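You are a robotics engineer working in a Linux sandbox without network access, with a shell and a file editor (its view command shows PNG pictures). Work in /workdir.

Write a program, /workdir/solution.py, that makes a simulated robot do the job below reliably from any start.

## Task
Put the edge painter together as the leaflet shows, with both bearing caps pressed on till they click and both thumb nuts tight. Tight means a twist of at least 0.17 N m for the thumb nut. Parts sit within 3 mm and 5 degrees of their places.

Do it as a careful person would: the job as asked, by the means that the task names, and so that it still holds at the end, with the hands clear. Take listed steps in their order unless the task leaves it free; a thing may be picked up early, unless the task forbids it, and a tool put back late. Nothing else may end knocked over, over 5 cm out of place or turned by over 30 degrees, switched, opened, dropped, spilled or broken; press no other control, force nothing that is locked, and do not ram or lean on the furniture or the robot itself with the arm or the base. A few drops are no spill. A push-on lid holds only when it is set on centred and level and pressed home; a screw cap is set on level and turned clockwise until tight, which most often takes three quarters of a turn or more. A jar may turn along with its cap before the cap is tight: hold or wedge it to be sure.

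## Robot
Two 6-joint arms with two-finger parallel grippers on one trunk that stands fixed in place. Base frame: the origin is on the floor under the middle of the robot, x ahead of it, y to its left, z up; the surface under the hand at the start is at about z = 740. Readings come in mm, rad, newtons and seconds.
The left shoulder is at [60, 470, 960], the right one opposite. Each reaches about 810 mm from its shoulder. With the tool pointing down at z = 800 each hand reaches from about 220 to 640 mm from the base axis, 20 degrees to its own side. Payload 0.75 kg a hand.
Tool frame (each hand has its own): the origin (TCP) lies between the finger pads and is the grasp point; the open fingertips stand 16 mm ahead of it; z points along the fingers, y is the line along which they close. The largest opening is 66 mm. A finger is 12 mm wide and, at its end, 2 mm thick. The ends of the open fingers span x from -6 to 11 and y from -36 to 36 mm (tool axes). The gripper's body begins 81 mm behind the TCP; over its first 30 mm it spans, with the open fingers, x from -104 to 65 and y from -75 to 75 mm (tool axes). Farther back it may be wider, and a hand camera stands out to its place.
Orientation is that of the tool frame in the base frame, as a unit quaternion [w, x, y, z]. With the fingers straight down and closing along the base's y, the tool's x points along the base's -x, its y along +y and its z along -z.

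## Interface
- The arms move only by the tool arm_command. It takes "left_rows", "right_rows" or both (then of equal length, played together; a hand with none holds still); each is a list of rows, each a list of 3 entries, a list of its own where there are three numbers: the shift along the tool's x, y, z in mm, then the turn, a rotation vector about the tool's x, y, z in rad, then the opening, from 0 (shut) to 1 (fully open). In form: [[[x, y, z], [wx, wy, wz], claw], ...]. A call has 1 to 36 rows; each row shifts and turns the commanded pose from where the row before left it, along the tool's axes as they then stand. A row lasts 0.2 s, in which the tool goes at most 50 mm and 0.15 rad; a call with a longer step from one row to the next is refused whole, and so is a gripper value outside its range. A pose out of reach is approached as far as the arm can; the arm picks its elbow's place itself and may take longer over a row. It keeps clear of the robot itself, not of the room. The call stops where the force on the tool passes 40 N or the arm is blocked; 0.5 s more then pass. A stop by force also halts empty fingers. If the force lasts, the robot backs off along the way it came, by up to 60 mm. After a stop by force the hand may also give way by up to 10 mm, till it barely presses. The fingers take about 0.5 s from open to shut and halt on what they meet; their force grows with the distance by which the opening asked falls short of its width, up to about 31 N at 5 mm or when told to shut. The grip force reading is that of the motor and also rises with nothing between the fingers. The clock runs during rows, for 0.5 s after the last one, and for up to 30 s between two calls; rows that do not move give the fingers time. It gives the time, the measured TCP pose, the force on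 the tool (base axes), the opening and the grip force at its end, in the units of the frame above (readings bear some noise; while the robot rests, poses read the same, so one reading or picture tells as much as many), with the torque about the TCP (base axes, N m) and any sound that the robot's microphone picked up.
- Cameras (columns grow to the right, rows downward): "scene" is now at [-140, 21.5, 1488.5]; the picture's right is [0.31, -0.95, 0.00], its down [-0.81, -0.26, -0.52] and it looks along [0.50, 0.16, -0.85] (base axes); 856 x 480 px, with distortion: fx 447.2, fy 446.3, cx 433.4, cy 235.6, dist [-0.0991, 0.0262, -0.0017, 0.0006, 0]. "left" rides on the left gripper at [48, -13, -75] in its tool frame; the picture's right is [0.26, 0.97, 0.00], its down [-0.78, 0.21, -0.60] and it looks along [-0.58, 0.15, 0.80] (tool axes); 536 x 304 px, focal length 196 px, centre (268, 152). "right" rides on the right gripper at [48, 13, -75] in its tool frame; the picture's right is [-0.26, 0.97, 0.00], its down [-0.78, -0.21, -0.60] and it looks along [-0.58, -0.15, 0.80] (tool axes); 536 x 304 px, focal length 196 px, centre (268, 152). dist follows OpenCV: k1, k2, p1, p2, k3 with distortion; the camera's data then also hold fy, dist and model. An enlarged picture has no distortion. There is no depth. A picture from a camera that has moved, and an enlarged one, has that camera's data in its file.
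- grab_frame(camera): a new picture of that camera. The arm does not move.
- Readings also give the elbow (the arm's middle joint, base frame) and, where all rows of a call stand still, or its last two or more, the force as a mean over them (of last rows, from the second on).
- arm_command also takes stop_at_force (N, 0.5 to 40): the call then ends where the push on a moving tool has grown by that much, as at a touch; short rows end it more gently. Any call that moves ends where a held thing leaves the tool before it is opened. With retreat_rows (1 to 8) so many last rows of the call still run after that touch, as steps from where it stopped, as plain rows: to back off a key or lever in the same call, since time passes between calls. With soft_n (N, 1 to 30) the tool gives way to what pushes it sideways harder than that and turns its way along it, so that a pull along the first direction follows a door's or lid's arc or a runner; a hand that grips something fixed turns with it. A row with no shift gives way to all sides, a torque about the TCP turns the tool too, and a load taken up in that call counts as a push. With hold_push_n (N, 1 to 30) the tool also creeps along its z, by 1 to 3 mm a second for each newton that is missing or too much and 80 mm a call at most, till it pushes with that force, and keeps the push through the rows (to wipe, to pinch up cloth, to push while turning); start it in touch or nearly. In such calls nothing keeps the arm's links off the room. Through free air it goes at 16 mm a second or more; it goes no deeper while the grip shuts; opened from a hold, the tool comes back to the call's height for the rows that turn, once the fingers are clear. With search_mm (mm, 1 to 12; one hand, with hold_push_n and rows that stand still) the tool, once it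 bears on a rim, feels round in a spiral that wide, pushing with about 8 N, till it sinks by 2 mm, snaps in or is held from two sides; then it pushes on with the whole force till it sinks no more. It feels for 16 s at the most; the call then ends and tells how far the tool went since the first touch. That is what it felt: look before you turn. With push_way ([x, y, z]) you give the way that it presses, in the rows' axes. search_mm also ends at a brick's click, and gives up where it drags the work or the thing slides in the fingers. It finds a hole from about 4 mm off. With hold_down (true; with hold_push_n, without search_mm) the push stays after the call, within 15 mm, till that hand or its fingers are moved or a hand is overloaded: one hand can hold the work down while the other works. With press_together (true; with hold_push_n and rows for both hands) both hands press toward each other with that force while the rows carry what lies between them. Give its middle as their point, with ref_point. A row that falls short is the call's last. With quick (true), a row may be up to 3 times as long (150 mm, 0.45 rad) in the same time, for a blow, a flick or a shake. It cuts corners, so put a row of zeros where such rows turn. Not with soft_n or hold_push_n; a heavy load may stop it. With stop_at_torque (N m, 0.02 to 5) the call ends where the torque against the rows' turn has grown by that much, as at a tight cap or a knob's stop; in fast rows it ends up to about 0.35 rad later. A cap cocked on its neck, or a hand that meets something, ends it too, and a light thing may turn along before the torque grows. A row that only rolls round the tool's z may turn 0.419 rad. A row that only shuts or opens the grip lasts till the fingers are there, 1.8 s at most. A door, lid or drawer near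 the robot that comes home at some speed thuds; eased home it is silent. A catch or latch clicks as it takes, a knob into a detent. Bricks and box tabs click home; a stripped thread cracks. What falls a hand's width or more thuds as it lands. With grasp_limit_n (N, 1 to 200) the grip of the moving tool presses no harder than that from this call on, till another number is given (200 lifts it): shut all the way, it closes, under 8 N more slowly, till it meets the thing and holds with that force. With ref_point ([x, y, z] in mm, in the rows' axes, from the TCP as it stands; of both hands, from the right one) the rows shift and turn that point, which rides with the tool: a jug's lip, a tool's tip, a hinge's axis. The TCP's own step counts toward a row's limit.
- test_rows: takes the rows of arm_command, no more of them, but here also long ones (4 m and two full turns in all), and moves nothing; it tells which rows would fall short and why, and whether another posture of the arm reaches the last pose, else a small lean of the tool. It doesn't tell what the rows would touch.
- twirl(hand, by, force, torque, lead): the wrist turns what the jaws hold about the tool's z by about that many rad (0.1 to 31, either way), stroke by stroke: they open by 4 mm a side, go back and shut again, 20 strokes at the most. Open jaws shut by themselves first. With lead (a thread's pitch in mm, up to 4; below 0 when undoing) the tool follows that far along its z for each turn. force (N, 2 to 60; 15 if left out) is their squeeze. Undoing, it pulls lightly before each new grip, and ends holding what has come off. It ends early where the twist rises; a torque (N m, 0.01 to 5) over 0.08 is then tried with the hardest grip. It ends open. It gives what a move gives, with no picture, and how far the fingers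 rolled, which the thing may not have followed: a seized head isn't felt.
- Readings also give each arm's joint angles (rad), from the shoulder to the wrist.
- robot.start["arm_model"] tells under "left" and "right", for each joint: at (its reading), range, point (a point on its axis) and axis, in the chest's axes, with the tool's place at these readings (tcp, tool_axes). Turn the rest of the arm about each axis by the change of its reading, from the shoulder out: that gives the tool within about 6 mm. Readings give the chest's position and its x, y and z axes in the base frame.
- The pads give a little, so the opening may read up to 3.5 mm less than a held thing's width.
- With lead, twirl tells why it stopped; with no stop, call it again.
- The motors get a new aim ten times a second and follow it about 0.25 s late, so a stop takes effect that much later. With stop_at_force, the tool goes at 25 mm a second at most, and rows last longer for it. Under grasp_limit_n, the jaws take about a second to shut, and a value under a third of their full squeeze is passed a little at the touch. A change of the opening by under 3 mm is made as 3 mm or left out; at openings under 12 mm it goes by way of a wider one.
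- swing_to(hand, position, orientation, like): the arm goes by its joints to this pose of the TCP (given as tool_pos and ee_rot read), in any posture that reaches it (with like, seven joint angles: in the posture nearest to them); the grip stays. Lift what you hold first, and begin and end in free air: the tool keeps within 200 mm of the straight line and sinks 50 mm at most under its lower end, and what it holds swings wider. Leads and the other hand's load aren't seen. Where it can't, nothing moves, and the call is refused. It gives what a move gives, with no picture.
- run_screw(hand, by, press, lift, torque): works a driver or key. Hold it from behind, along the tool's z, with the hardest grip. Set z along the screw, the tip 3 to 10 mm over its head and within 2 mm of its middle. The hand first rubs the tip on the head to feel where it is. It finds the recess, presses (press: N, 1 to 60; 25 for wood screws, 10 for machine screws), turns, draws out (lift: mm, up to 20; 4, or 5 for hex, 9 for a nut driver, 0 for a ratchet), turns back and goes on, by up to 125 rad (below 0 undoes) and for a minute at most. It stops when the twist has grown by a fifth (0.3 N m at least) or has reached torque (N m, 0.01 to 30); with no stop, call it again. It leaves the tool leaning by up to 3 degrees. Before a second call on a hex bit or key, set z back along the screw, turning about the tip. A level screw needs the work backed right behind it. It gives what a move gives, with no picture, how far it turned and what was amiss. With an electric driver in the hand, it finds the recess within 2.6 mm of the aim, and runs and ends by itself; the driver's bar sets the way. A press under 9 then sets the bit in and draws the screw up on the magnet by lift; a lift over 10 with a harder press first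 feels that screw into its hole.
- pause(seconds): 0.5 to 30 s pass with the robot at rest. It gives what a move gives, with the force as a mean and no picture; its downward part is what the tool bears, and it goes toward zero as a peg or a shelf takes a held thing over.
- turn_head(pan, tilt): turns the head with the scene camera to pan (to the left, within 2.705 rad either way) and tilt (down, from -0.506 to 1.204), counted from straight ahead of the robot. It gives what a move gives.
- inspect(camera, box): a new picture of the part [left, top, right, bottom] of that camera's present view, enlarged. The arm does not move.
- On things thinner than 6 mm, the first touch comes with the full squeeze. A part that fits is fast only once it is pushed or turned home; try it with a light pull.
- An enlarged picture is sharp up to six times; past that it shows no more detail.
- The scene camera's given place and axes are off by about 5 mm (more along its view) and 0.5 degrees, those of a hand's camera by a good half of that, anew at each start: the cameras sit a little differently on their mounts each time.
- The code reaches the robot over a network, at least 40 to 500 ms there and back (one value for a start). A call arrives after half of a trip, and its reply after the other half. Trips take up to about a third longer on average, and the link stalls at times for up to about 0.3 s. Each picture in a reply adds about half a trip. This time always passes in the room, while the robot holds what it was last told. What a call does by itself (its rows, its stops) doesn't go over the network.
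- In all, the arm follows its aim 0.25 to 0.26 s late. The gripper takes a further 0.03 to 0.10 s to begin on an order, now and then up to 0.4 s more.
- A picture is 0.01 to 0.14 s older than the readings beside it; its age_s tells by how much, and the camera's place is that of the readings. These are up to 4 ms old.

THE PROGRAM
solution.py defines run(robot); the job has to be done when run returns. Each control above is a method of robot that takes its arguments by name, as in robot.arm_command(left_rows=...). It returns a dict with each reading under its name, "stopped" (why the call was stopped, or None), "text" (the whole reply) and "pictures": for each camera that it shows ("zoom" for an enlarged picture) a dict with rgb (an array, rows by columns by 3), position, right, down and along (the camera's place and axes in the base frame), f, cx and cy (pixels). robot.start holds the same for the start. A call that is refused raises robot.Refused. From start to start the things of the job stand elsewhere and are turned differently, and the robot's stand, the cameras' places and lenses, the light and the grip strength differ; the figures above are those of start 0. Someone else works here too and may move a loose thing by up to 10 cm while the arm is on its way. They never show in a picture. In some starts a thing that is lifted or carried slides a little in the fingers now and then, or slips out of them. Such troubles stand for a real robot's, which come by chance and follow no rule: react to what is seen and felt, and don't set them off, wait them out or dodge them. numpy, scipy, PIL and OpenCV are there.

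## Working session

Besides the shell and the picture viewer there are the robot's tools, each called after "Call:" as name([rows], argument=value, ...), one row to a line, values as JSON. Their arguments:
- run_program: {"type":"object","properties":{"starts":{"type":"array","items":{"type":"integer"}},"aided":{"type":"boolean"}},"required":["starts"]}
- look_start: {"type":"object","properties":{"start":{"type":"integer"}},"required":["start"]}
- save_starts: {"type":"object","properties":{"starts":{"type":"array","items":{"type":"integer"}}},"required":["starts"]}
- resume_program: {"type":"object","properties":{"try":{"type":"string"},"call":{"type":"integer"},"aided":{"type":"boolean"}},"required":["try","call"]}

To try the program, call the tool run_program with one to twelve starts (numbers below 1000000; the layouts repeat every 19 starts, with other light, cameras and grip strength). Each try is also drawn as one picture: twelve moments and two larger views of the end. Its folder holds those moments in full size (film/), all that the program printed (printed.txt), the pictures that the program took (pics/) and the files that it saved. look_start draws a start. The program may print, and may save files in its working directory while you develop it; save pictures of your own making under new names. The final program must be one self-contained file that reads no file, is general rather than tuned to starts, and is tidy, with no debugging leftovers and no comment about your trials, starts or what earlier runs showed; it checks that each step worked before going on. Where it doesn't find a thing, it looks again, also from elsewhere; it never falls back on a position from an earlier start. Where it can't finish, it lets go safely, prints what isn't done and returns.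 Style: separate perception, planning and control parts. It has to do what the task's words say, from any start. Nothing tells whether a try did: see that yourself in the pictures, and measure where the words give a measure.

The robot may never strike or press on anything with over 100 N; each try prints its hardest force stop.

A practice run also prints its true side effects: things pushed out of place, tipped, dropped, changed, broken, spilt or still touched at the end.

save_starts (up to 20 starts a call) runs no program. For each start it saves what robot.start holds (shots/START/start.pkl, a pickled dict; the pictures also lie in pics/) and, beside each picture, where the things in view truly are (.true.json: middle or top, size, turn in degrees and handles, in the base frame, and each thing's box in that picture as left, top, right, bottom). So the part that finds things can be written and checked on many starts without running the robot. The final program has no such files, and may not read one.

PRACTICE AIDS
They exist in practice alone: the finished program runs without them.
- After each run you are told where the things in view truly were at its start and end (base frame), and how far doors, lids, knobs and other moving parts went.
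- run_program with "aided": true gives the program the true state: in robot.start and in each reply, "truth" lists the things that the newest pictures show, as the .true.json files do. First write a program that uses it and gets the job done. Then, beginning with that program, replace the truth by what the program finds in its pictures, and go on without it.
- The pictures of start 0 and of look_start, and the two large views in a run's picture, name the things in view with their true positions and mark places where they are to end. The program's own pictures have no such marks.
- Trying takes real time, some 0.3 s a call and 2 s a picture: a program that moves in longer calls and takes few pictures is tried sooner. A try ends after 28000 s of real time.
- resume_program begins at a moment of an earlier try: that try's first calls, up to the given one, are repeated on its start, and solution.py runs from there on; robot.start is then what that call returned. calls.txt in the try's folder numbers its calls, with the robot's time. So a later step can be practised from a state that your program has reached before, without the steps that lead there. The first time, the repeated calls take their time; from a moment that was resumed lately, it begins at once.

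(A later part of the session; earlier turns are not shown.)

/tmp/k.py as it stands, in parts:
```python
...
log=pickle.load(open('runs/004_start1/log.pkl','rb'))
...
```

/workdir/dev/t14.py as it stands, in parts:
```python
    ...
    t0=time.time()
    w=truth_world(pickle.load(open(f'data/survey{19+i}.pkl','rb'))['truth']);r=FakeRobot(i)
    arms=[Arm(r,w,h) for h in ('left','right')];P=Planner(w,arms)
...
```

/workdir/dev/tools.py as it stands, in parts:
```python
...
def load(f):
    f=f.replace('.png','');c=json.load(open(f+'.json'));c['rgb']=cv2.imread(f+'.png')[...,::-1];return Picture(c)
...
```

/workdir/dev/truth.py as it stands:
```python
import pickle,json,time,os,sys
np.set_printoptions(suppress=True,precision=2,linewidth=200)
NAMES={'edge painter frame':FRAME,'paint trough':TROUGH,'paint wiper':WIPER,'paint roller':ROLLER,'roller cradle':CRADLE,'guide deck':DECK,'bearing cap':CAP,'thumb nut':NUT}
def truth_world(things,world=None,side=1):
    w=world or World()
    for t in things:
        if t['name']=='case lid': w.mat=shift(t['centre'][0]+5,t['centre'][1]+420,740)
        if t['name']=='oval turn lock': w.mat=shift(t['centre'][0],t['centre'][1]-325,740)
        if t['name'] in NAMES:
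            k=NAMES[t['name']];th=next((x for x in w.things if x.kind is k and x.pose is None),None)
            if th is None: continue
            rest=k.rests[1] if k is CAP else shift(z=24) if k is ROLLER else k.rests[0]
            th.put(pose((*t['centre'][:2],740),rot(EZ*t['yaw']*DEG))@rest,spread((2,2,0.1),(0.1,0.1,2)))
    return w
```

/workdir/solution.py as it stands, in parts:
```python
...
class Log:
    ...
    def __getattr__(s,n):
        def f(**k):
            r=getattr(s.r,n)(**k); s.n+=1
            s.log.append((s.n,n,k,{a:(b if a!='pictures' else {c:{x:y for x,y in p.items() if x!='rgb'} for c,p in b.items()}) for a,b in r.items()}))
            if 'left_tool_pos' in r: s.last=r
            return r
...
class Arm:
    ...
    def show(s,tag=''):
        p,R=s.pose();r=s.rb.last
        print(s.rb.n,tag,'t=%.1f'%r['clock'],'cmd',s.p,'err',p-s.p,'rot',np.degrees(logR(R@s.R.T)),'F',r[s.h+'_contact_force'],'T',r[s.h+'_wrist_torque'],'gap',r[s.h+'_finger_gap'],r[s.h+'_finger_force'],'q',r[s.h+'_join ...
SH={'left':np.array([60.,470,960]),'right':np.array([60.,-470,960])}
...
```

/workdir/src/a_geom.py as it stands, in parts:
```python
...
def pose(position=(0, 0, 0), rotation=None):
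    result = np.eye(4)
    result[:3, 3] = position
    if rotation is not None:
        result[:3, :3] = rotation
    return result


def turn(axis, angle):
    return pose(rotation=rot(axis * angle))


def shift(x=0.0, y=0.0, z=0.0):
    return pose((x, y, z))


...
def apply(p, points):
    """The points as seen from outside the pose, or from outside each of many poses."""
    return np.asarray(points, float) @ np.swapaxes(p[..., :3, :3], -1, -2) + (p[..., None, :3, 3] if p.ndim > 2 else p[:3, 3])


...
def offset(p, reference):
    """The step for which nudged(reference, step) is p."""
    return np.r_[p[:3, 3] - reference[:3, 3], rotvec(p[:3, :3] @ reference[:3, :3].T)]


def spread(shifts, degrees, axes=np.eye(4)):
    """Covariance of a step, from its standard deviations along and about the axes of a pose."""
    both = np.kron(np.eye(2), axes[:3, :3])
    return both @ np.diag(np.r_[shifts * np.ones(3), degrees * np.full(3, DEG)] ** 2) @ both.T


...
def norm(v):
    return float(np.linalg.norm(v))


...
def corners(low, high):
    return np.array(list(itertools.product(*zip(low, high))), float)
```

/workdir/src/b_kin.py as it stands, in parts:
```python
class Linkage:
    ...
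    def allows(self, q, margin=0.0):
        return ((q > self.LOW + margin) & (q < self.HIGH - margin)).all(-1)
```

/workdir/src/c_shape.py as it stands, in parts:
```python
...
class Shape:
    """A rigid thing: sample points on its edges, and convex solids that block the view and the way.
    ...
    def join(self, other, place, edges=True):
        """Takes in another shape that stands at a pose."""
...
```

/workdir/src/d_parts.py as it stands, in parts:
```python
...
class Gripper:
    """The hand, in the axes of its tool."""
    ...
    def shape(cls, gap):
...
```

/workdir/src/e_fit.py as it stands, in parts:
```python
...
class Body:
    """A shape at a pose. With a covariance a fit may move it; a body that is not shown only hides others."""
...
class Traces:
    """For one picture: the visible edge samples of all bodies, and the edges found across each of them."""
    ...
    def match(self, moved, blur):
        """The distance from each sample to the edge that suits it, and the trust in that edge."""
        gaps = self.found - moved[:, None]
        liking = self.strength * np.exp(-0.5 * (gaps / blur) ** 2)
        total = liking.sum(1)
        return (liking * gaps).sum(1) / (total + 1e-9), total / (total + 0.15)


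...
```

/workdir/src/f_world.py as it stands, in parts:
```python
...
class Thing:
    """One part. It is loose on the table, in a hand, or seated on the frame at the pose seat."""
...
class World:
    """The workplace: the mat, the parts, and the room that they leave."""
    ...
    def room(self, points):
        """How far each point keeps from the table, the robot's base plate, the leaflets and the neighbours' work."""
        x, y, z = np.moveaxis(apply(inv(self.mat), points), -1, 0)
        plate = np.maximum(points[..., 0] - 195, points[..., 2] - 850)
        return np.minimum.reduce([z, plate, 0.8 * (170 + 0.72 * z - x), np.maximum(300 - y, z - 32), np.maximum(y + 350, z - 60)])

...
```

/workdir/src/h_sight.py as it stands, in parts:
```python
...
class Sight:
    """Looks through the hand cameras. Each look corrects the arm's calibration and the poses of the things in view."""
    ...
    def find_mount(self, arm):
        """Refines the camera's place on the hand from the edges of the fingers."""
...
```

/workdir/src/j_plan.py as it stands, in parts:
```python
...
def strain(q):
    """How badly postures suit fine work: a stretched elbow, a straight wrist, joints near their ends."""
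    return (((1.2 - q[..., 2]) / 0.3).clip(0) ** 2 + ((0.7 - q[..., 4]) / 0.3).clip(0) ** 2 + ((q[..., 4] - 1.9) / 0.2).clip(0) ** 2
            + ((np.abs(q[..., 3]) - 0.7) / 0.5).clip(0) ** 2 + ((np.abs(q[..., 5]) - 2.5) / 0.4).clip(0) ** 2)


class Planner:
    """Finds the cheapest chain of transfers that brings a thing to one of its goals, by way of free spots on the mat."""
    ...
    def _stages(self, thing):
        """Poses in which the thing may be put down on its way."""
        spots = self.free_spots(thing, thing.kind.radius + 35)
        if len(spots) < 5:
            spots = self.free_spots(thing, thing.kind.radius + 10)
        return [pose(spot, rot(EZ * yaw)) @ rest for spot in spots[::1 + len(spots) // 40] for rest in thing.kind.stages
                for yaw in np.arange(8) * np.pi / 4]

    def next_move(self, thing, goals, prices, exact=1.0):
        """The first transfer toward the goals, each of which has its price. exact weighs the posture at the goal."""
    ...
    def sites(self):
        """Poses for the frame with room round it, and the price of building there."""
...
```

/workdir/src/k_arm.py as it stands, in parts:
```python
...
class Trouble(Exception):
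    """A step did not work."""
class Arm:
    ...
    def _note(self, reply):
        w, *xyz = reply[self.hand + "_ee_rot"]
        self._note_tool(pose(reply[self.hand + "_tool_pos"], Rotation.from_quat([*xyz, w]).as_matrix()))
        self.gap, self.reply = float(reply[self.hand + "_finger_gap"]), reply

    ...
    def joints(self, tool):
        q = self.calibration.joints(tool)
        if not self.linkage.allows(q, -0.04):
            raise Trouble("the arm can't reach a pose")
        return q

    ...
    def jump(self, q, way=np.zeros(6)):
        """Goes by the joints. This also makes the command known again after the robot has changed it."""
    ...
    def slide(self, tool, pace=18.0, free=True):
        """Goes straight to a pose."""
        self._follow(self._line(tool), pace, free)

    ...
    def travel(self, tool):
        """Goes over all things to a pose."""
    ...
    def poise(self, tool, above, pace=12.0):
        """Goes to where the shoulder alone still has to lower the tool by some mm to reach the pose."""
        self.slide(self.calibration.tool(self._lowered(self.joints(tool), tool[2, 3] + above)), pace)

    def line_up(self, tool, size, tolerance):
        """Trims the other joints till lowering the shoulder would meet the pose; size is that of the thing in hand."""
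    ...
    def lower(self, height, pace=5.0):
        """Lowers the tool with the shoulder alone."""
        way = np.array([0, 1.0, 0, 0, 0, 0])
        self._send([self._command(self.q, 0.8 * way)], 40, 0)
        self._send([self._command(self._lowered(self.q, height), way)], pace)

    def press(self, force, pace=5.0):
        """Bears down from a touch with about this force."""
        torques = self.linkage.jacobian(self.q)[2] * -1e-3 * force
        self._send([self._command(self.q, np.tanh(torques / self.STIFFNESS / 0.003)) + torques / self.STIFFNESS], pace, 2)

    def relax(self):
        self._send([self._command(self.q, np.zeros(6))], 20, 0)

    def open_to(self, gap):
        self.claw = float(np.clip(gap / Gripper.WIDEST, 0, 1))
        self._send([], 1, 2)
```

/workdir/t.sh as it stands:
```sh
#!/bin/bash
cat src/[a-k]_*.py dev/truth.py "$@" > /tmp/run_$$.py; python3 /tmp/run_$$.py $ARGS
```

```bash
cd /workdir; python3 - <<'EOF'
import pickle
M=[(395,70),(395,120),(495,20),(395,70),(395,-80),(395,20),(395,20),(395,20),(395,70),(495,20),(445,20),(445,70),(395,70),(445,70),(445,20),(495,20),(395,120),(495,120),(445,20)]
F=[]
for i in range(19):
    T=pickle.load(open(f'data/survey{19+i}.pkl','rb'))['truth']
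    F.append([(t['name'],*t['centre'][:2],t['yaw']) for t in T if t['name'] in('edge painter frame','paint trough','paint roller','paint wiper','guide deck','bearing cap','thumb nut')])
    print(i,len(F[-1]),F[-1][0])
open('dev/truth.py','w').write('''import pickle,json,time,os,sys
np.set_printoptions(suppress=True,precision=2,linewidth=200)
NAMES={'edge painter frame':FRAME,'paint trough':TROUGH,'paint wiper':WIPER,'paint roller':ROLLER,'roller cradle':CRADLE,'guide deck':DECK,'bearing cap':CAP,'thumb nut':NUT}
MATS=%r
LAYOUTS=%r
def layout_of(things):
    f=[t for t in things if t['name']=='edge painter frame'][0]
    return int(np.argmin([np.hypot(L[0][1]-f['centre'][0],L[0][2]-f['centre'][1])+abs((L[0][3]-f['yaw']+180)%%360-180) for L in LAYOUTS]))
def truth_world(i,world=None):
    w=world or World();w.mat=shift(*MATS[i],740)
    for name,x,y,yaw in LAYOUTS[i]+[('roller cradle',*t[1:]) for t in LAYOUTS[i] if t[0]=='paint roller']:
        k=NAMES[name];th=next((x for x in w.things if x.kind is k and x.pose is None),None)
        rest=k.rests[1] if k is CAP else shift(z=24) if k is ROLLER else k.rests[0]
        th.put(pose((x,y,740),rot(EZ*yaw*DEG))@rest,spread((2,2,0.1),(0.1,0.1,2)))
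    return w
'''%(M,F))
s=open('dev/t14.py').read().replace("truth_world(pickle.load(open(f'data/survey{19+i}.pkl','rb'))['truth'])","truth_world(i)")
open('dev/t14.py','w').write(s)
EOF
./t.sh dev/t14.py
```

```text
0 9 ('edge painter frame', 414.0, 89.0, -171.0)
1 9 ('edge painter frame', 400.0, 95.0, 173.0)
2 9 ('edge painter frame', 452.0, 70.0, -166.0)
3 9 ('edge painter frame', 418.0, 94.0, -165.0)
4 9 ('edge painter frame', 360.0, -153.0, 175.0)
5 9 ('edge painter frame', 420.0, 11.0, -170.0)
6 9 ('edge painter frame', 433.0, 16.0, 91.0)
7 9 ('edge painter frame', 379.0, 19.0, 56.0)
8 9 ('edge painter frame', 405.0, 63.0, -91.0)
9 9 ('edge painter frame', 530.0, 20.0, -90.0)
10 9 ('edge painter frame', 515.0, 9.0, 16.0)
11 9 ('edge painter frame', 549.0, 158.0, -81.0)
12 9 ('edge painter frame', 399.0, 100.0, -96.0)
13 9 ('edge painter frame', 518.0, 57.0, -174.0)
14 9 ('edge painter frame', 480.0, 20.0, -90.0)
15 9 ('edge painter frame', 469.0, 10.0, 102.0)
16 9 ('edge painter frame', 423.0, 136.0, -87.0)
17 9 ('edge painter frame', 503.0, 55.0, -79.0)
18 9 ('edge painter frame', 480.0, 20.0, -90.0)
0 [] mat [395.  70.] frame [414.  89.] l w57 lean 0>0 q2 1.29>1.14! [325.   0.] 30 best price 10.3
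     bearing cap r w30 lean 7>7 q2 1.65>1.95 | r w30 lean 52>37 q2 1.25>1.44!
     bearing cap l w30 lean 7>7 q2 1.90>1.67 | l w30 lean 52>37 q2 1.30>1.69 | l w30 lean 7>7 q2 2.03>1.14!
     thumb nut r w22 lean 22>22 q2 0.89>1.91 | r w22 lean 0>0 q2 1.89>1.54!
     thumb nut r w22 lean 22>22 q2 1.69>0.78 | l w22 lean 0>0 q2 1.89>1.29!
    time 1.2
1 [] mat [395. 120.] frame [400.  95.] l w57 lean 0>0 q2 1.38>1.23! [325.  15.] 30 best price 5.2
     wiper l w29 lean 30>30 q2 2.06>1.46 | l w17 lean 0>0 q2 1.80>1.20!
     bearing cap l w30 lean 0>0 q2 1.24>1.48 | l w30 lean 52>37 q2 1.19>1.33 | l w30 lean 0>0 q2 1.86>1.34!
     bearing cap l w30 lean 0>0 q2 1.98>1.48 | l w30 lean 52>37 q2 1.19>1.33 | l w30 lean 7>7 q2 1.77>1.23!
     deck r w34 lean 7>7 q2 1.40>1.17!
     thumb nut r w22 lean 15>15 q2 1.82>1.43 | r w22 lean 0>0 q2 1.21>1.47!
    time 1.1
2 [] mat [495.  20.] frame [452.  70.] l w57 lean 7>7 q2 1.10>1.37! [320.  20.] 60 best price 31.8
     trough NONE
     bearing cap NONE
     bearing cap r w12 lean 14>14 q2 1.06>1.84 | r w30 lean 37>52 q2 1.12>1.09 | r w30 lean 0>0 q2 1.18>1.01!
     deck r w34 lean 7>7 q2 1.26>1.19!
     thumb nut r w22 lean 22>22 q2 1.54>0.75 | l w22 lean 0>0 q2 0.82>1.57!
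    time 1.1
3 [] mat [395.  70.] frame [418.  94.] l w57 lean 0>0 q2 1.29>1.15! [325.   0.] 180 best price 16.3
     wiper r w17 lean 7>7 q2 1.79>1.36!
     bearing cap l w30 lean 0>0 q2 1.69>1.54 | l w30 lean 52>37 q2 1.23>1.43 | l w30 lean 0>0 q2 1.88>1.25!
     bearing cap r w30 lean 7>7 q2 1.87>1.89 | r w30 lean 52>37 q2 1.41>1.08 | r w30 lean 0>0 q2 1.70>1.25!
     thumb nut l w22 lean 14>14 q2 1.05>1.50 | l w22 lean 0>0 q2 1.75>1.05!
    time 1.0
4 [] mat [395. -80.] frame [ 360. -153.] r w57 lean 0>0 q2 1.72>1.37! [325. -45.] -120 best price 23.1
     trough l w56 lean 22>22 q2 0.92>1.30!
     roller r w24 lean 7>0 q2 0.85>1.36!
     bearing cap NONE
     bearing cap r w30 lean 37>52 q2 0.97>1.31 | r w30 lean 0>0 q2 1.85>1.38!
     thumb nut l w22 lean 14>14 q2 1.14>1.45 | l w22 lean 0>0 q2 1.21>1.24!
    time 0.8
5 [] mat [395.  20.] frame [420.  11.] l w57 lean 7>7 q2 0.89>1.16! [325. -15.] 60 best price 15.2
     trough l w56 lean 7>7 q2 1.93>1.19!
     wiper l w17 lean 7>7 q2 0.90>1.32!
     roller l w24 lean 0>7 q2 1.51>1.16!
     bearing cap l w30 lean 7>7 q2 1.88>1.86 | l w30 lean 37>52 q2 1.17>1.49 | l w30 lean 7>7 q2 1.98>1.31!
     bearing cap r w12 lean 22>22 q2 0.96>0.98 | l w30 lean 37>52 q2 1.16>1.49 | l w30 lean 7>7 q2 1.96>1.09!
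     thumb nut r w22 lean 14>14 q2 1.05>1.85 | r w22 lean 0>0 q2 1.85>1.57!
    time 1.1
6 [] mat [395.  20.] frame [433.  16.] l w57 lean 15>14 q2 1.07>1.55! [325.  20.] 120 best price 10.8
     trough l w56 lean 22>22 q2 1.60>1.22!
     bearing cap r w30 lean 7>7 q2 1.92>1.57 | r w30 lean 52>37 q2 1.52>1.33 | r w30 lean 0>0 q2 1.26>1.17!
     bearing cap l w12 lean 45>45 q2 0.94>1.54 | l w30 lean 37>52 q2 1.57>1.21 | l w30 lean 0>0 q2 1.36>1.24!
     deck r w34 lean 7>7 q2 1.84>1.11!
     thumb nut r w22 lean 22>22 q2 1.54>0.93 | l w22 lean 0>0 q2 1.02>1.60!
    time 0.9
7 [] mat [395.  20.] frame [379.  19.] l w57 lean 7>7 q2 1.10>1.19! [325. -15.] 150 best price 10.0
     trough l w56 lean 7>7 q2 1.81>1.16!
     roller l w24 lean 0>7 q2 1.91>1.19!
     bearing cap r w12 lean 14>14 q2 0.76>2.13 | r w30 lean 52>37 q2 1.26>1.45 | r w30 lean 0>0 q2 1.95>1.34!
     bearing cap r w30 lean 7>7 q2 0.96>2.05 | r w30 lean 52>37 q2 1.26>1.74 | r w30 lean 7>7 q2 2.08>1.23!
    time 1.0
8 [] mat [395.  70.] frame [405.  63.] l w57 lean 7>7 q2 1.33>1.11! [360.   0.] -120 best price 17.1
     trough r w56 lean 14>14 q2 0.72>1.00!
     wiper l w17 lean 7>7 q2 1.63>1.24!
     roller l w24 lean 0>7 q2 2.07>1.11!
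     bearing cap l w30 lean 0>0 q2 1.90>1.83 | l w30 lean 52>37 q2 1.26>1.44 | l w30 lean 0>0 q2 1.56>1.12!
     bearing cap l w30 lean 37>52 q2 1.43>1.27 | l w30 lean 7>7 q2 1.89>1.05!
     deck r w34 lean 7>7 q2 1.40>1.17!
     thumb nut l w22 lean 22>22 q2 1.25>1.52 | l w22 lean 0>0 q2 1.75>1.35!
     thumb nut r w22 lean 14>14 q2 2.10>1.79 | r w22 lean 0>0 q2 1.75>1.40!
    time 0.9
9 [] mat [495.  20.] frame [530.  20.] l w57 lean 30>30 q2 0.78>1.40! [390. 230.] 180 best price 30.0
     trough l w56 lean 45>45 q2 0.90>0.98 | l w56 lean 0>0 q2 1.60>1.87!
     wiper r w29 lean 30>30 q2 0.77>1.15 | l w17 lean 0>0 q2 1.49>1.96!
     roller l w24 lean 7>0 q2 1.01>1.84!
     bearing cap r w30 lean 52>37 q2 1.90>1.08 | l w30 lean 0>0 q2 1.66>1.80!
     bearing cap r w30 lean 52>37 q2 1.09>1.08 | l w30 lean 0>0 q2 1.66>1.92!
     deck r w34 lean 0>0 q2 1.23>1.85 | l w34 lean 29>29 q2 0.84>1.38!
    time 0.9
10 [] mat [445.  20.] frame [515.   9.] l w30 lean 22>22 q2 1.03>1.56! [445.  90.] 0 best price 50.5
     wiper l w29 lean 15>14 q2 0.76>1.25!
     bearing cap l w30 lean 0>0 q2 1.41>1.30 | r w30 lean 52>37 q2 1.24>1.26 | l w30 lean 0>0 q2 1.30>1.25!
     bearing cap r w30 lean 7>7 q2 1.93>1.79 | r w30 lean 52>37 q2 1.65>1.39 | l w30 lean 7>7 q2 1.22>1.16!
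     deck r w34 lean 0>0 q2 1.17>1.92 | l w34 lean 29>29 q2 0.90>1.57!
     thumb nut r w22 lean 0>0 q2 1.41>1.19 | l w22 lean 0>0 q2 1.42>1.26!
     thumb nut r w22 lean 0>0 q2 1.16>1.19 | l w22 lean 0>0 q2 1.42>0.88!
    time 1.2
11 [] mat [445.  70.] frame [549. 158.] l w57 lean 7>7 q2 0.98>1.58! [305. 105.] 90 best price 22.5
     trough l w56 lean 7>7 q2 1.30>1.77!
     wiper l w29 lean 37>37 q2 0.89>1.27 | l w17 lean 0>0 q2 1.90>1.80!
     bearing cap l w30 lean 0>0 q2 1.22>1.69 | l w30 lean 37>52 q2 1.22>1.01 | l w30 lean 0>0 q2 1.69>1.76!
     bearing cap l w30 lean 0>0 q2 2.09>1.69 | l w30 lean 37>52 q2 1.22>1.01 | l w30 lean 0>0 q2 1.69>1.63!
     deck r w34 lean 22>22 q2 1.47>1.08!
     thumb nut r w22 lean 0>0 q2 1.73>1.66 | l w22 lean 0>0 q2 0.79>2.00!
    time 1.2
12 [] mat [395.  70.] frame [399. 100.] l w57 lean 0>0 q2 1.37>1.23! [290.   0.] -90 best price 16.1
     trough l w56 lean 7>7 q2 1.45>1.32!
     bearing cap l w30 lean 22>22 q2 1.00>1.67 | l w30 lean 37>52 q2 1.53>1.27 | l w30 lean 0>0 q2 1.83>1.32!
     bearing cap r w30 lean 37>52 q2 1.50>1.02 | l w30 lean 0>0 q2 1.30>1.18!
     thumb nut l w22 lean 15>15 q2 1.00>1.50 | l w22 lean 0>0 q2 1.68>1.62!
    time 0.9
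13 [] mat [445.  70.] frame [518.  57.] l w57 lean 14>14 q2 0.79>1.96! [340. 245.] 30 best price 26.8
     bearing cap r w30 lean 0>0 q2 1.17>1.46 | r w30 lean 52>37 q2 1.43>1.35 | l w30 lean 0>0 q2 1.18>2.13!
     bearing cap l w30 lean 0>0 q2 1.70>1.36 | l w30 lean 52>37 q2 1.12>1.34!
     deck r w34 lean 22>22 q2 0.86>1.14 | l w34 lean 0>0 q2 1.38>2.06!
     thumb nut r w22 lean 0>0 q2 1.12>1.31 | l w22 lean 0>0 q2 1.31>2.04!
     thumb nut r w22 lean 0>0 q2 1.64>1.21 | l w22 lean 0>0 q2 1.21>2.01!
    time 1.0
14 [] mat [445.  20.] frame [480.  20.] l w57 lean 15>15 q2 0.85>1.84! [305. 195.] 90 best price 30.1
     trough l w56 lean 7>7 q2 0.94>1.94!
     wiper l w29 lean 22>22 q2 0.90>1.62!
     bearing cap l w30 lean 0>0 q2 1.33>1.30 | l w30 lean 52>37 q2 1.01>1.66!
     bearing cap r w30 lean 0>0 q2 1.74>1.67 | r w30 lean 52>37 q2 1.57>1.26 | l w30 lean 0>0 q2 1.30>1.97!
     deck r w34 lean 29>29 q2 1.77>0.85 | l w34 lean 37>37 q2 0.84>1.52!
     thumb nut r w22 lean 0>0 q2 1.33>1.19 | l w22 lean 0>0 q2 1.42>2.27!
    time 0.9
15 [] mat [495.  20.] frame [469.  10.] l w57 lean 14>14 q2 0.87>1.22! [320. -15.] 180 best price 19.1
     trough l w56 lean 14>14 q2 0.85>1.40!
     roller l w24 lean 0>7 q2 1.60>1.16!
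     bearing cap l w30 lean 45>45 q2 0.96>1.05 | r w30 lean 37>52 q2 1.12>1.29 | r w30 lean 0>0 q2 1.96>1.34!
     bearing cap l w30 lean 37>52 q2 1.53>1.19 | l w30 lean 0>0 q2 1.00>1.17!
    time 0.8
16 [] mat [395. 120.] frame [423. 136.] l w57 lean 0>0 q2 1.42>1.44! [465. 190.] -120 best price 24.0
     roller l w24 lean 7>0 q2 2.19>1.43!
     bearing cap l w30 lean 7>7 q2 1.13>1.82 | l w30 lean 52>37 q2 1.33>1.25 | l w30 lean 0>0 q2 1.86>1.26!
     bearing cap r w30 lean 0>0 q2 1.64>1.13 | r w30 lean 52>37 q2 1.14>1.19 | l w30 lean 0>0 q2 1.21>1.54!
     deck r w34 lean 14>14 q2 0.88>1.20 | l w34 lean 0>0 q2 1.40>1.42!
     thumb nut l w22 lean 15>15 q2 1.05>1.46 | l w22 lean 0>0 q2 1.34>1.20!
     thumb nut r w22 lean 0>0 q2 1.41>1.16 | l w22 lean 0>0 q2 1.34>1.58!
    time 1.0
17 [] mat [495. 120.] frame [503.  55.] l w57 lean 15>15 q2 0.92>1.39! [320.  15.] 0 best price 10.4
     bearing cap l w30 lean 37>52 q2 1.47>1.33 | l w30 lean 0>0 q2 1.80>1.34!
     bearing cap r w30 lean 14>14 q2 1.21>1.00 | l w30 lean 37>52 q2 1.16>1.19 | l w30 lean 7>7 q2 1.77>1.24!
     deck r w34 lean 15>15 q2 0.89>1.23!
     thumb nut r w22 lean 22>22 q2 1.40>0.79 | l w22 lean 0>0 q2 0.78>1.16!
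    time 1.1
18 [] mat [445.  20.] frame [480.  20.] l w57 lean 15>15 q2 0.85>1.83! [340. 230.] 180 best price 27.5
     trough l w36 lean 30>29 q2 0.92>1.39 | l w56 lean 7>7 q2 1.11>1.94!
     wiper r w17 lean 7>7 q2 2.09>1.49 | l w17 lean 0>0 q2 0.96>1.93!
     bearing cap r w30 lean 7>7 q2 1.16>1.54 | r w30 lean 52>37 q2 1.41>1.09 | l w30 lean 0>0 q2 1.18>1.94!
     bearing cap l w30 lean 0>0 q2 1.52>1.18 | r w30 lean 52>37 q2 1.06>1.09 | l w30 lean 0>0 q2 1.18>2.07!
     deck r w34 lean 7>7 q2 1.35>1.09 | l w34 lean 22>22 q2 0.79>1.71!
     thumb nut r w22 lean 0>0 q2 1.75>1.19 | l w22 lean 0>0 q2 1.42>1.87!
    time 1.1
```

```bash
cd /workdir; cat > src/l_job.py <<'EOF'


# ======================================================================== the job

ENTRY = {TROUGH: 33.5, WIPER: 9.0, ROLLER: 10.0, CAP: 6.5, DECK: 15.0, NUT: 12.0}


def around(thing_pose, kind, margin=8.0):
    return apply(thing_pose, corners(kind.shape.skin.min(0) - margin, kind.shape.skin.max(0) + margin))


class Job:
    def __init__(self, robot):
        self.robot, self.world = robot, World()
        self.arms = [Arm(robot, self.world, hand) for hand in ("left", "right")]
        self.sight, self.planner = Sight(robot, self.world), Planner(self.world, self.arms)
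        self.busy = None

    def park(self, arm):
        home = pose(arm.linkage.shoulder + (270, 0, 90), rot(EY * np.pi))
        if arm.aim is None:
            arm.jump(arm.joints(home))
        else:
            arm.travel(home)

    def use(self, arm):
        if self.busy not in (None, arm):
            self.park(self.busy)
        self.busy = arm

    def calibrate(self, arm):
        self.use(arm)
        mounted = 0
        for count in range(4):
            arm.claw = (1.0, 0.55, 1.0, 0.4)[count]
            arm.travel(self.planner.view(arm, 210 if count == 0 else 130))
            mounted += self.sight.find_mount(arm)
            self.sight.look(arm, apply(arm.tool() @ arm.mount, corners((-60, -40, 200), (60, 40, 200))))

    def check_hold(self, arm, covariance):
        thing = arm.held
        tool = self.sight.last[1].pose @ inv(arm.mount)
        body = self.sight.measure(arm, thing.kind.shape, tool @ arm.hold, spread(*covariance, tool), in_hand=True)
        note("hold", thing.kind.name, offset(inv(tool) @ body.pose, arm.hold), body.support, body.count)
        if body.support > Sight.FOUND:
            arm.hold = inv(tool) @ body.pose

    def pick(self, thing, move):
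        arm = move.arm
        self.use(arm)
        arm.claw = move.wide / Gripper.WIDEST
        arm.travel(thing.pose @ move.grip @ shift(z=-50))
        self.sight.look(arm, around(thing.pose, thing.kind))
        if not thing.seen:
            raise Trouble("the %s is not where it was" % thing.kind.name)
        arm.poise(thing.pose @ move.grip, 4.0)
        self.sight.look(arm, around(thing.pose, thing.kind))
        target = thing.pose @ move.grip
        arm.line_up(target, 10, 0.9)
        for _ in range(3):
            above = arm.tool()[2, 3] - target[2, 3]
            if above > 0.7:
                arm.lower(target[2, 3] + 0.15 * above)
        note("at grip", offset(arm.tool(), target))
        arm.open_to(0)
        note("shut", arm.gap, arm.reply[arm.hand + "_finger_force"])
        if not -4.5 < arm.gap - move.width < 2:
            arm.open_to(move.wide)
            arm.slide(arm.tool() @ shift(z=-50))
            raise Trouble("the fingers missed the " + thing.kind.name)
        arm.held, thing.holder, arm.hold = thing, arm, inv(arm.tool()) @ thing.pose
        self.sight.look(arm, around(thing.pose, thing.kind))
        self.check_hold(arm, ((0.6, 1.5, 0.5), (1.5, 1.5, 1.5)))
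        arm.slide(shift(z=35) @ arm.tool(), free=False)

    def put(self, move, seat=None):
        arm, thing = move.arm, move.arm.held
        entry = 0.0 if seat is None else ENTRY[thing.kind]

        def tool(height):
            return shift(z=height) @ (move.goal if seat is None else self.world.frame.pose @ seat) @ inv(arm.hold)

        def look():
            self.sight.look(arm, around(arm.tool() @ arm.hold, thing.kind, 12))
            self.check_hold(arm, ((1.0, 0.4, 1.0), (1.0, 2.5, 1.0)))

        arm.travel(tool(entry + 22))
        look()
        if seat is None:
            arm.poise(tool(0), 4.0)
            arm.line_up(tool(0), 10, 1.5)
            arm.lower(tool(-1.5)[2, 3])
        else:
            arm.poise(tool(entry - 1), 5.0)
            look()
            note("lined up", arm.line_up(tool(entry - 1), thing.kind.radius, 0.45))
            arm.lower(tool(entry - 3)[2, 3])
            note("entered", offset(arm.tool(), tool(entry - 3)))
            arm.slide(tool(-1.5), 5.0, False)
            note("down", offset(arm.tool(), tool(0)))
            arm.press(18 if thing.kind is CAP else 4)
            note("pressed", offset(arm.tool(), tool(0)), arm.reply["text"][-200:], arm.reply[arm.hand + "_contact_force"])
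            arm.relax()
            if thing.kind is NUT:
                look()
                for k in range(4):
                    arm._note(self.robot.twirl(hand=arm.hand, by=25.0, force=20.0, torque=0.25, lead=1.0))
                    note("twirled", offset(arm.tool(), tool(0)), arm.reply["stopped"], arm.reply["text"][:300], "...", arm.reply["text"][-300:])
                    if arm.reply["stopped"]:
                        break
                arm.claw = 0.5
                arm.jump(arm.q)
        note("release", offset(arm.tool(), tool(0)))
        placed = arm.tool() @ arm.hold
        arm.open_to(move.narrow)
        arm.held, thing.holder = None, None
        arm.slide(arm.tool() @ shift(z=-35))
        if seat is None:
            thing.put(move.goal, spread((2, 2, 0.1), (0.1, 0.1, 2)))
            self.sight.look(arm, around(thing.pose, thing.kind))
            note("put down", offset(thing.pose, move.goal), thing.seen)
        else:
            thing.holder = arm
            self.world.frame.covariance = Thing.FLAT
            self.sight.look(arm, around(placed, thing.kind))
            goal = self.world.frame.pose @ seat
            body = self.sight.measure(arm, thing.kind.shape, goal, spread(2, 3))
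            note("seated", offset(inv(self.world.frame.pose) @ body.pose, seat), body.support, body.count)
            thing.holder, thing.seat = None, seat

    def move_frame(self):
        frame = self.world.frame
        while True:
            move = self.planner.next_move(frame, *self.planner.sites())
            self.pick(frame, move)
            self.put(move)
            if move.final:
                return

    def install(self, thing):
        frame, kind = self.world.frame, thing.kind
        for _ in range(5):
            seats = self.planner.open_seats(kind)
            move = self.planner.next_move(thing, frame.pose @ seats, np.zeros(len(seats)), 3.0)
            if move is None:
                raise Trouble("there is no way to move the " + kind.name)
            seat = inv(frame.pose) @ move.goal if move.final else None
            self.pick(thing, move)
            self.put(move, seat)
            if move.final:
                return
EOF
python3 - <<'EOF'
s=open('/workdir/src/j_plan.py').read()
s+='''
    def open_seats(self, kind):
        """The poses on the frame that a thing of this kind may still take."""
        taken = [thing.seat[:3, 3] for thing in self.world.things if thing.kind is kind and thing.seat is not None]
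        spins = [np.eye(4)] if kind.axle is None else [turn(kind.axle, k * np.pi / 24) for k in range(-6, 7)]
        return np.array([seat @ twin @ spin for seat in SEATS[kind] if all(norm(seat[:3, 3] - other) > 5 for other in taken)
                         for twin in kind.twins for spin in spins])

    def view(self, arm, height):
        """A pose with a good view of the mat, where the arm's calibration is least sure of itself."""
        random, options = np.random.default_rng(1), []
        while len(options) < 25:
            lean = random.normal(0, 18 * DEG if height < 200 else 4 * DEG, 3) * (1, 1, 0)
            place = apply(self.world.mat, (random.uniform(-150, 100), random.uniform(-220, 220), height))
            tool = pose(place, rot(lean) @ rot(EZ * random.uniform(0, 2 * np.pi)) @ OVERTURNED[:3, :3])
            q, camera = arm.calibration.joints(tool), inv(self.world.mat) @ tool @ arm.mount
            spot = camera[:3, 3] - camera[:3, 2] * camera[2, 3] / camera[2, 2]
            if (arm.linkage.allows(q, 0.15) and strain(q) < 1 and camera[2, 2] < -0.7 and -110 < spot[0] < 50 and abs(spot[1]) < 180
                    and self.world.room(apply(tool, Gripper.shape(Gripper.WIDEST).skin)).min() > 50):
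                options.append((np.trace(arm.calibration.camera(q, arm.mount)[1][:3, :3]), tool))
        return max(options, key=lambda option: option[0])[1]
'''
open('/workdir/src/j_plan.py','w').write(s)
EOF
cat > dev/harness.py <<'EOF'

class Log:
    def __init__(s,robot): s.r=robot; s.log=[]; s.start=robot.start; s.n=0; s.Refused=robot.Refused; s.clock=0; s.truth=robot.start.get('truth')
    def __getattr__(s,n):
        def f(**k):
            r=getattr(s.r,n)(**k); s.n+=1; s.clock=r.get('clock',s.clock)
            if r.get('truth'): s.truth=r['truth']
            s.log.append((s.n,n,k,{a:(b if a!='pictures' else {c:{x:y for x,y in p.items() if x!='rgb'} for c,p in b.items()}) for a,b in r.items()}))
            return r
        return f
LOG=None;LOOKS=[]
def fmt(a):
    if isinstance(a,np.ndarray) and a.shape==(6,): return '[%s | %s]'%(' '.join('%.1f'%x for x in a[:3]),' '.join('%.1f'%x for x in a[3:]/DEG))
    if isinstance(a,(float,np.floating)): return '%.2f'%a
    return str(a).replace('\n',' ; ')
def note(*a): print(LOG.n,' '.join(fmt(x) for x in a))
def draw(pic,cam,bodies,scale=1.0):
    im=np.clip(255*(pic.rgb[...,::-1]/255)**0.7,0,255).astype('u1')
    if scale!=1: im=cv2.resize(im,None,fx=scale,fy=scale,interpolation=cv2.INTER_CUBIC)
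    im=np.ascontiguousarray(im)
    t=Traces(pic,cam,bodies,4)
    if len(t.body):
        gap,tr=t.match(np.zeros(len(t.body)),0.9)
        for p,w in zip(t.pixels,tr):
            cv2.circle(im,tuple(int(v) for v in np.round(((p+0.5)*scale-0.5)*16)),12,(0,255,0) if w>0.4 else (0,0,255),-1,cv2.LINE_AA,4)
    return im
def hook():
    look,measure,mount=Sight.look,Sight.measure,Sight.find_mount
    def look2(s,arm,*a,**k):
        before=arm.calibration.state.copy();t0=time.time()
        ok=look(s,arm,*a,**k)
        if ok:
            pics,cam,bodies=s.last
            note('look',arm.hand,offset(arm.tool(),arm.calibration.tool(arm.q,before)),'sup %.2f n %d'%(cam.support,cam.count),' '.join('%d'%(100*b.support) if b.count>=20 else '-' for b in bodies),'%.1fs'%(time.time()-t0))
            cv2.imwrite('L%03d.jpg'%LOG.n,np.hstack([draw(p,cam,bodies) for p in pics]))
            LOOKS.append(dict(n=LOG.n,hand=arm.hand,q=arm.q.copy(),cam=cam.pose,cov=cam.covariance,mount=arm.mount,gap=arm.gap,hold=arm.hold if arm.held else None,held=arm.held.kind.name if arm.held else None,things=[(t.kind.name,t.pose,t.seat,t.loose) for t in s.world.things],mat=s.world.mat))
        else: note('LOOK FAILED')
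        return ok
    def measure2(s,arm,*a,**k):
        b=measure(s,arm,*a,**k);pics,cam,bodies=s.last
        c=Body(Shape(1).join(Gripper.shape(arm.gap),inv(arm.mount),False),cam.pose)
        cv2.imwrite('L%03d.jpg'%LOG.n,np.hstack([draw(p,c,bodies+[b]) for p in pics]))
        return b
    def mount2(s,arm):
        ok=mount(s,arm);note('mount',arm.hand,ok,offset(arm.mount,arm.given_mount),np.sqrt(np.diag(arm.mount_covariance)));return ok
    Sight.look,Sight.measure,Sight.find_mount=look2,measure2,mount2
def run(robot):
    global LOG
    LOG=Log(robot);hook()
    try: main(LOG)
    finally:
        pickle.dump(LOG.log,open('log.pkl','wb'));pickle.dump(LOOKS,open('looks.pkl','wb'))
EOF
cat > dev/m1.py <<'EOF'
def main(robot):
    job=Job(robot);w=job.world
    truth_world(layout_of(robot.start['truth']),w)
    for arm in job.arms: job.park(arm)
    for arm in job.arms[::-1]:
        job.calibrate(arm);note(arm.calibration.state[:12]/DEG,arm.calibration.state[12:18],arm.lags*1000)
    job.move_frame()
    for t in (w.trough,w.wiper,w.roller): job.install(t)
    job.park(job.busy)
EOF
cat > mk.sh <<'EOF'
#!/bin/bash
cat src/[a-z]_*.py dev/truth.py dev/harness.py "$@" > solution.py; python3 -m py_compile solution.py
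EOF
chmod +x mk.sh; ./mk.sh dev/m1.py
```

```text
(no output)
```

Call:
run_program(starts=[1], aided=true)

```text
start 1: the program crashed; ended at 115 s after 73 calls; force stops 0; side effects: edge frame is still touched; picture: runs/011_start1/film.png
truly, at the start (base frame, mm): edge painter frame middle [400.0, 95.0, 772.0], turned 173.0 degrees; paint trough middle [498.0, 245.0, 751.0], turned 34.0 degrees; paint roller middle [402.0, 231.0, 764.0], turned -66.0 degrees; paint wiper middle [227.0, 136.0, 751.0], turned -139.0 degrees; guide deck middle [427.0, -96.0, 748.0], turned 54.0 degrees; bearing cap middle [495.0, 179.0, 745.0], turned -14.0 degrees; bearing cap middle [413.0, 336.0, 745.0], turned -74.0 degrees; thumb nut middle [296.0, 241.0, 747.0], turned -138.0 degrees; thumb nut middle [246.0, -114.0, 747.0], turned 77.0 degrees; roller cradle middle [402.0, 231.0, 754.0], turned -66.0 degrees; oval turn lock middle [395.0, 445.0, 749.0], turned -90.0 degrees; name card frame middle [480.0, 450.0, 744.0], turned -90.0 degrees; case lid middle [390.0, -300.0, 767.0], turned 0.0 degrees; knurled handle nut middle [320.0, 460.0, 748.0], turned -90.0 degrees; edge painter leaflet middle [666.0, 52.0, 873.0], turned -89.0 degrees; knurled handle nut middle [265.0, 460.0, 748.0], turned -90.0 degrees
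truly, at the end (base frame, mm): edge painter frame middle [379.0, 113.0, 780.0], turned 173.0 degrees; paint trough middle [498.0, 245.0, 751.0], turned 34.0 degrees; paint roller middle [402.0, 231.0, 764.0], turned -66.0 degrees; paint wiper middle [227.0, 136.0, 751.0], turned -139.0 degrees; guide deck middle [427.0, -96.0, 748.0], turned 54.0 degrees; bearing cap middle [413.0, 336.0, 745.0], turned -74.0 degrees; thumb nut middle [296.0, 241.0, 747.0], turned -138.0 degrees; thumb nut middle [246.0, -114.0, 747.0], turned 77.0 degrees; roller cradle middle [402.0, 231.0, 754.0], turned -66.0 degrees; edge painter leaflet middle [666.0, 52.0, 873.0], turned -89.0 degrees; long divider middle [336.0, -540.0, 762.0], turned -90.0 degrees; short divider middle [304.0, -540.0, 762.0], turned -90.0 degrees; short divider middle [272.0, -540.0, 762.0], turned -90.0 degrees; short divider middle [240.0, -540.0, 762.0], turned -90.0 degrees; divider holder middle [288.0, -540.0, 749.0], turned -90.0 degrees; oval turn lock middle [395.0, 445.0, 749.0], turned -90.0 degrees
0.09  0.07 -3.72 -0.87  1.96  0.    0.03  0.05  0.06 -0.29  0.  ] [-5.2 7.5 -5.6 | -0.0 -0.4 0.1] [[0. 0. 0. 0. 0. 0.] ;  [0. 0. 0. 0. 0. 0.]]
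29 mount left False [0.0 0.0 0.0 | 0.0 0.0 0.0] [3.5 3.5 3.5 | 0.3 0.3 0.3]
31 look left [10.6 1.1 4.0 | 3.1 -2.2 -0.9] sup 0.74 n 5114 69 74 78 82 79 80 80 84 79 - - 1.5s
34 mount left False [0.0 0.0 0.0 | 0.0 0.0 0.0] [3.5 3.5 3.5 | 0.3 0.3 0.3]
36 look left [3.6 -0.1 1.8 | -0.3 2.0 -0.2] sup 0.52 n 3218 51 54 - - 71 45 43 64 80 47 - 0.6s
39 mount left False [0.0 0.0 0.0 | 0.0 0.0 0.0] [3.5 3.5 3.5 | 0.3 0.3 0.3]
41 look left [1.0 7.0 -2.2 | 0.2 -0.5 0.6] sup 0.67 n 3265 73 53 - 79 - 45 77 - 35 84 81 0.6s
45 mount left False [0.0 0.0 0.0 | 0.0 0.0 0.0] [3.5 3.5 3.5 | 0.3 0.3 0.3]
47 look left [-6.3 4.8 -0.2 | -0.3 -1.0 -0.1] sup 0.74 n 1780 72 76 - 76 80 - - - - - 73 0.5s
47 [ 1.11  3.08 -0.82 -3.18  1.12  0.22  0.   -0.06 -0.1   0.66  0.39  0.  ] [7.3 3.6 13.4 | -0.5 -0.3 -0.1] [[0. 0. 0. 0. 0. 0.] ;  [0. 0. 0. 0. 0. 0.]]
50 look left [-0.0 0.4 1.2 | -0.1 -0.2 0.1] sup 0.74 n 2898 75 72 - 79 81 48 76 - - - - 0.6s
53 look left [0.3 -0.2 0.5 | -0.0 -0.0 0.0] sup 0.75 n 1946 73 75 - 84 83 77 - - - - - 0.7s
66 at grip [1.7 0.9 -0.6 | -0.1 0.2 -0.1]
67 shut 56.80 32.90
69 look left [0.3 -0.1 0.1 | 0.0 -0.0 0.0] sup 0.76 n 777 73 - 83 84 84 - - - - - 0.6s
69 hold frame [1.2 0.8 0.1 | 0.1 0.1 0.1] 0.75 979
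Traceback (most recent call last):
  File "solution.py", line 1467, in run
    try: main(LOG)
         ~~~~^^^^^
  File "solution.py", line 1476, in main
    job.move_frame()
    ~~~~~~~~~~~~~~^^
  File "solution.py", line 1387, in move_frame
    self.put(move)
    ~~~~~~~~^^^^^^
  File "solution.py", line 1338, in put
    arm.travel(tool(entry + 22))
    ~~~~~~~~~~^^^^^^^^^^^^^^^^^^
  File "solution.py", line 1203, in travel
    self._follow([q for q in path + [goal] if norm(q - self.q) > 1e-3] or [goal], 35.0 if self.held else 48.0)
    ~~~~~~~~~~~~^^^^^^^^^^^^^^^^^^^^^^^^^^^^^^^^^^^^^^^^^^^^^^^^^^^^^^^^^^^^^^^^^^^^^^^^^^^^^^^^^^^^^^^^^^^^^^
  File "solution.py", line 1165, in _follow
    self._send(commands, pace)
    ~~~~~~~~~~^^^^^^^^^^^^^^^^
  File "solution.py", line 1156, in _send
    raise Trouble("the arm was stopped: " + str(self.reply["stopped"]))
<run_path>.Trouble: the arm was stopped: None
```

```bash
cd /workdir; head -30 runs/011_start1/printed.txt; python3 - <<'EOF'
import pickle
L=pickle.load(open('runs/011_start1/log.pkl','rb'))
for n,name,k,r in L:
    if name in('arm_command','swing_to'): print(n,name,repr(r['stopped']),len(k.get('left_rows',k.get('right_rows',[]))),r['text'].split('head pan')[1][20:200] if 'head pan' in r['text'] else '')
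EOF
```

```text
5 mount right False [0.0 0.0 0.0 | 0.0 0.0 0.0] [3.5 3.5 3.5 | 0.3 0.3 0.3]
7 look right [-3.6 9.5 -6.9 | -1.9 -3.3 -0.9] sup 0.70 n 3374 66 73 70 75 77 - - 83 - 84 - 1.6s
10 mount right False [0.0 0.0 0.0 | 0.0 0.0 0.0] [3.5 3.5 3.5 | 0.3 0.3 0.3]
12 look right [10.8 -2.0 -0.7 | -0.3 -0.4 0.1] sup 0.56 n 2571 63 41 - 83 56 - - 83 - 82 40 0.6s
15 mount right False [0.0 0.0 0.0 | 0.0 0.0 0.0] [3.5 3.5 3.5 | 0.3 0.3 0.3]
17 look right [-2.4 -0.5 0.1 | 0.2 0.4 0.3] sup 0.75 n 2249 73 78 - 79 77 - - - - - 82 0.5s
22 mount right False [0.0 0.0 0.0 | 0.0 0.0 0.0] [3.5 3.5 3.5 | 0.3 0.3 0.3]
24 look right [-0.8 -1.6 -0.4 | -0.0 -0.2 -0.0] sup 0.70 n 1654 66 73 81 - 76 74 76 84 - 86 - 0.5s
24 [ 0.7   0.09  0.07 -3.72 -0.87  1.96  0.    0.03  0.05  0.06 -0.29  0.  ] [-5.2 7.5 -5.6 | -0.0 -0.4 0.1] [[0. 0. 0. 0. 0. 0.] ;  [0. 0. 0. 0. 0. 0.]]
29 mount left False [0.0 0.0 0.0 | 0.0 0.0 0.0] [3.5 3.5 3.5 | 0.3 0.3 0.3]
31 look left [10.6 1.1 4.0 | 3.1 -2.2 -0.9] sup 0.74 n 5114 69 74 78 82 79 80 80 84 79 - - 1.5s
34 mount left False [0.0 0.0 0.0 | 0.0 0.0 0.0] [3.5 3.5 3.5 | 0.3 0.3 0.3]
36 look left [3.6 -0.1 1.8 | -0.3 2.0 -0.2] sup 0.52 n 3218 51 54 - - 71 45 43 64 80 47 - 0.6s
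39 mount left False [0.0 0.0 0.0 | 0.0 0.0 0.0] [3.5 3.5 3.5 | 0.3 0.3 0.3]
41 look left [1.0 7.0 -2.2 | 0.2 -0.5 0.6] sup 0.67 n 3265 73 53 - 79 - 45 77 - 35 84 81 0.6s
45 mount left False [0.0 0.0 0.0 | 0.0 0.0 0.0] [3.5 3.5 3.5 | 0.3 0.3 0.3]
47 look left [-6.3 4.8 -0.2 | -0.3 -1.0 -0.1] sup 0.74 n 1780 72 76 - 76 80 - - - - - 73 0.5s
47 [ 1.11  3.08 -0.82 -3.18  1.12  0.22  0.   -0.06 -0.1   0.66  0.39  0.  ] [7.3 3.6 13.4 | -0.5 -0.3 -0.1] [[0. 0. 0. 0. 0. 0.] ;  [0. 0. 0. 0. 0. 0.]]
50 look left [-0.0 0.4 1.2 | -0.1 -0.2 0.1] sup 0.74 n 2898 75 72 - 79 81 48 76 - - - - 0.6s
53 look left [0.3 -0.2 0.5 | -0.0 -0.0 0.0] sup 0.75 n 1946 73 75 - 84 83 77 - - - - - 0.7s
66 at grip [1.7 0.9 -0.6 | -0.1 0.2 -0.1]
67 shut 56.80 32.90
69 look left [0.3 -0.1 0.1 | 0.0 -0.0 0.0] sup 0.76 n 777 73 - 83 84 84 - - - - - 0.6s
69 hold frame [1.2 0.8 0.1 | 0.1 0.1 0.1] 0.75 979
Traceback (most recent call last):
  File "solution.py", line 1467, in run
1 swing_to None 0 02]
2 swing_to None 0 02]
3 arm_command None 36 02]
8 arm_command None 24 02]
13 arm_command None 26 02]
18 arm_command None 36 02]
19 arm_command None 36 02]
20 arm_command None 8 02]
25 arm_command None 36 02]
26 arm_command None 12 02]
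27 arm_command None 19 02]
32 arm_command None 26 02]
37 arm_command None 29 02]
42 arm_command None 36 02]
43 arm_command None 26 02]
48 arm_command None 12 02]
51 arm_command None 6 02]
54 arm_command None 1 02]
55 arm_command None 1 02]
56 arm_command None 1 02]
57 arm_command None 1 02]
58 arm_command None 1 02]
59 arm_command None 1 02]
60 arm_command None 1 02]
61 arm_command None 1 02]
62 arm_command None 1 02]
63 arm_command None 1 02]
64 arm_command None 1 02]
65 arm_command None 1 02]
66 arm_command None 3 02]
67 arm_command None 2 02]
70 arm_command None 1 02]
71 arm_command None 4 02]
72 arm_command 'stopped in row 3 (left hand): the arm was blocked; the commanded pose is now the measured one' 13 02]
stops so far: 1
stopped in row 3 (left hand): the arm was blocked; the commanded pose is now the measured one
73 swing_to None 0 02]
stops so far: 1
```

```bash
cd /workdir; cat > mj.py <<'EOF'
import sys,glob,cv2,numpy as np
d=sys.argv[1]
if not d.startswith('runs'): d=sorted(glob.glob('runs/'+d+'*'))[-1]
ims=[]
for a in sys.argv[2:]:
    z=a.endswith('z');f=a.endswith('f');n=int(a.rstrip('zfp'))
    if a.endswith('p'): im=cv2.imread(glob.glob(f'{d}/pics/{n:03d}_*.png')[0]);im=(255*(im/255.)**0.7).astype('u1')
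    else: im=cv2.imread(f'{d}/L{n:03d}.jpg')
    parts=[im[:,536:]] if z else [im[:,:536]] if f else [im] if a.endswith('p') else [im[:,:536],im[:,536:]]
    for p in parts:
        p=np.ascontiguousarray(p);cv2.putText(p,a,(4,14),0,0.5,(0,255,255),1);ims.append(p)
cols=2 if len(ims)<=4 else 3
h=max(i.shape[0] for i in ims);w=max(i.shape[1] for i in ims);M=np.zeros((-(-len(ims)//cols)*h,cols*w,3),'u1')
for k,i in enumerate(ims): M[k//cols*h:k//cols*h+i.shape[0],k%cols*w:k%cols*w+i.shape[1]]=i
cv2.imwrite('v/a.png',M)
EOF
ls runs/011_start1 runs/011_start1/pics | head -70; python3 mj.py 011 31 36 69
```

```text
runs/011_start1:
L007.jpg
L012.jpg
L017.jpg
L024.jpg
L031.jpg
L036.jpg
L041.jpg
L047.jpg
L050.jpg
L053.jpg
L069.jpg
calls.txt
film
film.png
log.pkl
looks.pkl
pics
printed.txt
solution.py

runs/011_start1/pics:
000_left.json
000_left.png
000_right.json
000_right.png
000_scene.json
000_scene.png
005_right.json
005_right.png
006_zoom.json
006_zoom.png
007_right.json
007_right.png
008_zoom.json
008_zoom.png
011_right.json
011_right.png
012_zoom.json
012_zoom.png
013_right.json
013_right.png
014_zoom.json
014_zoom.png
017_right.json
017_right.png
018_zoom.json
018_zoom.png
019_right.json
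019_right.png
020_zoom.json
020_zoom.png
026_right.json
026_right.png
027_zoom.json
027_zoom.png
028_right.json
028_right.png
029_zoom.json
029_zoom.png
035_left.json
035_left.png
036_zoom.json
036_zoom.png
037_left.json
037_left.png
038_zoom.json
038_zoom.png
041_left.json
041_left.png
```

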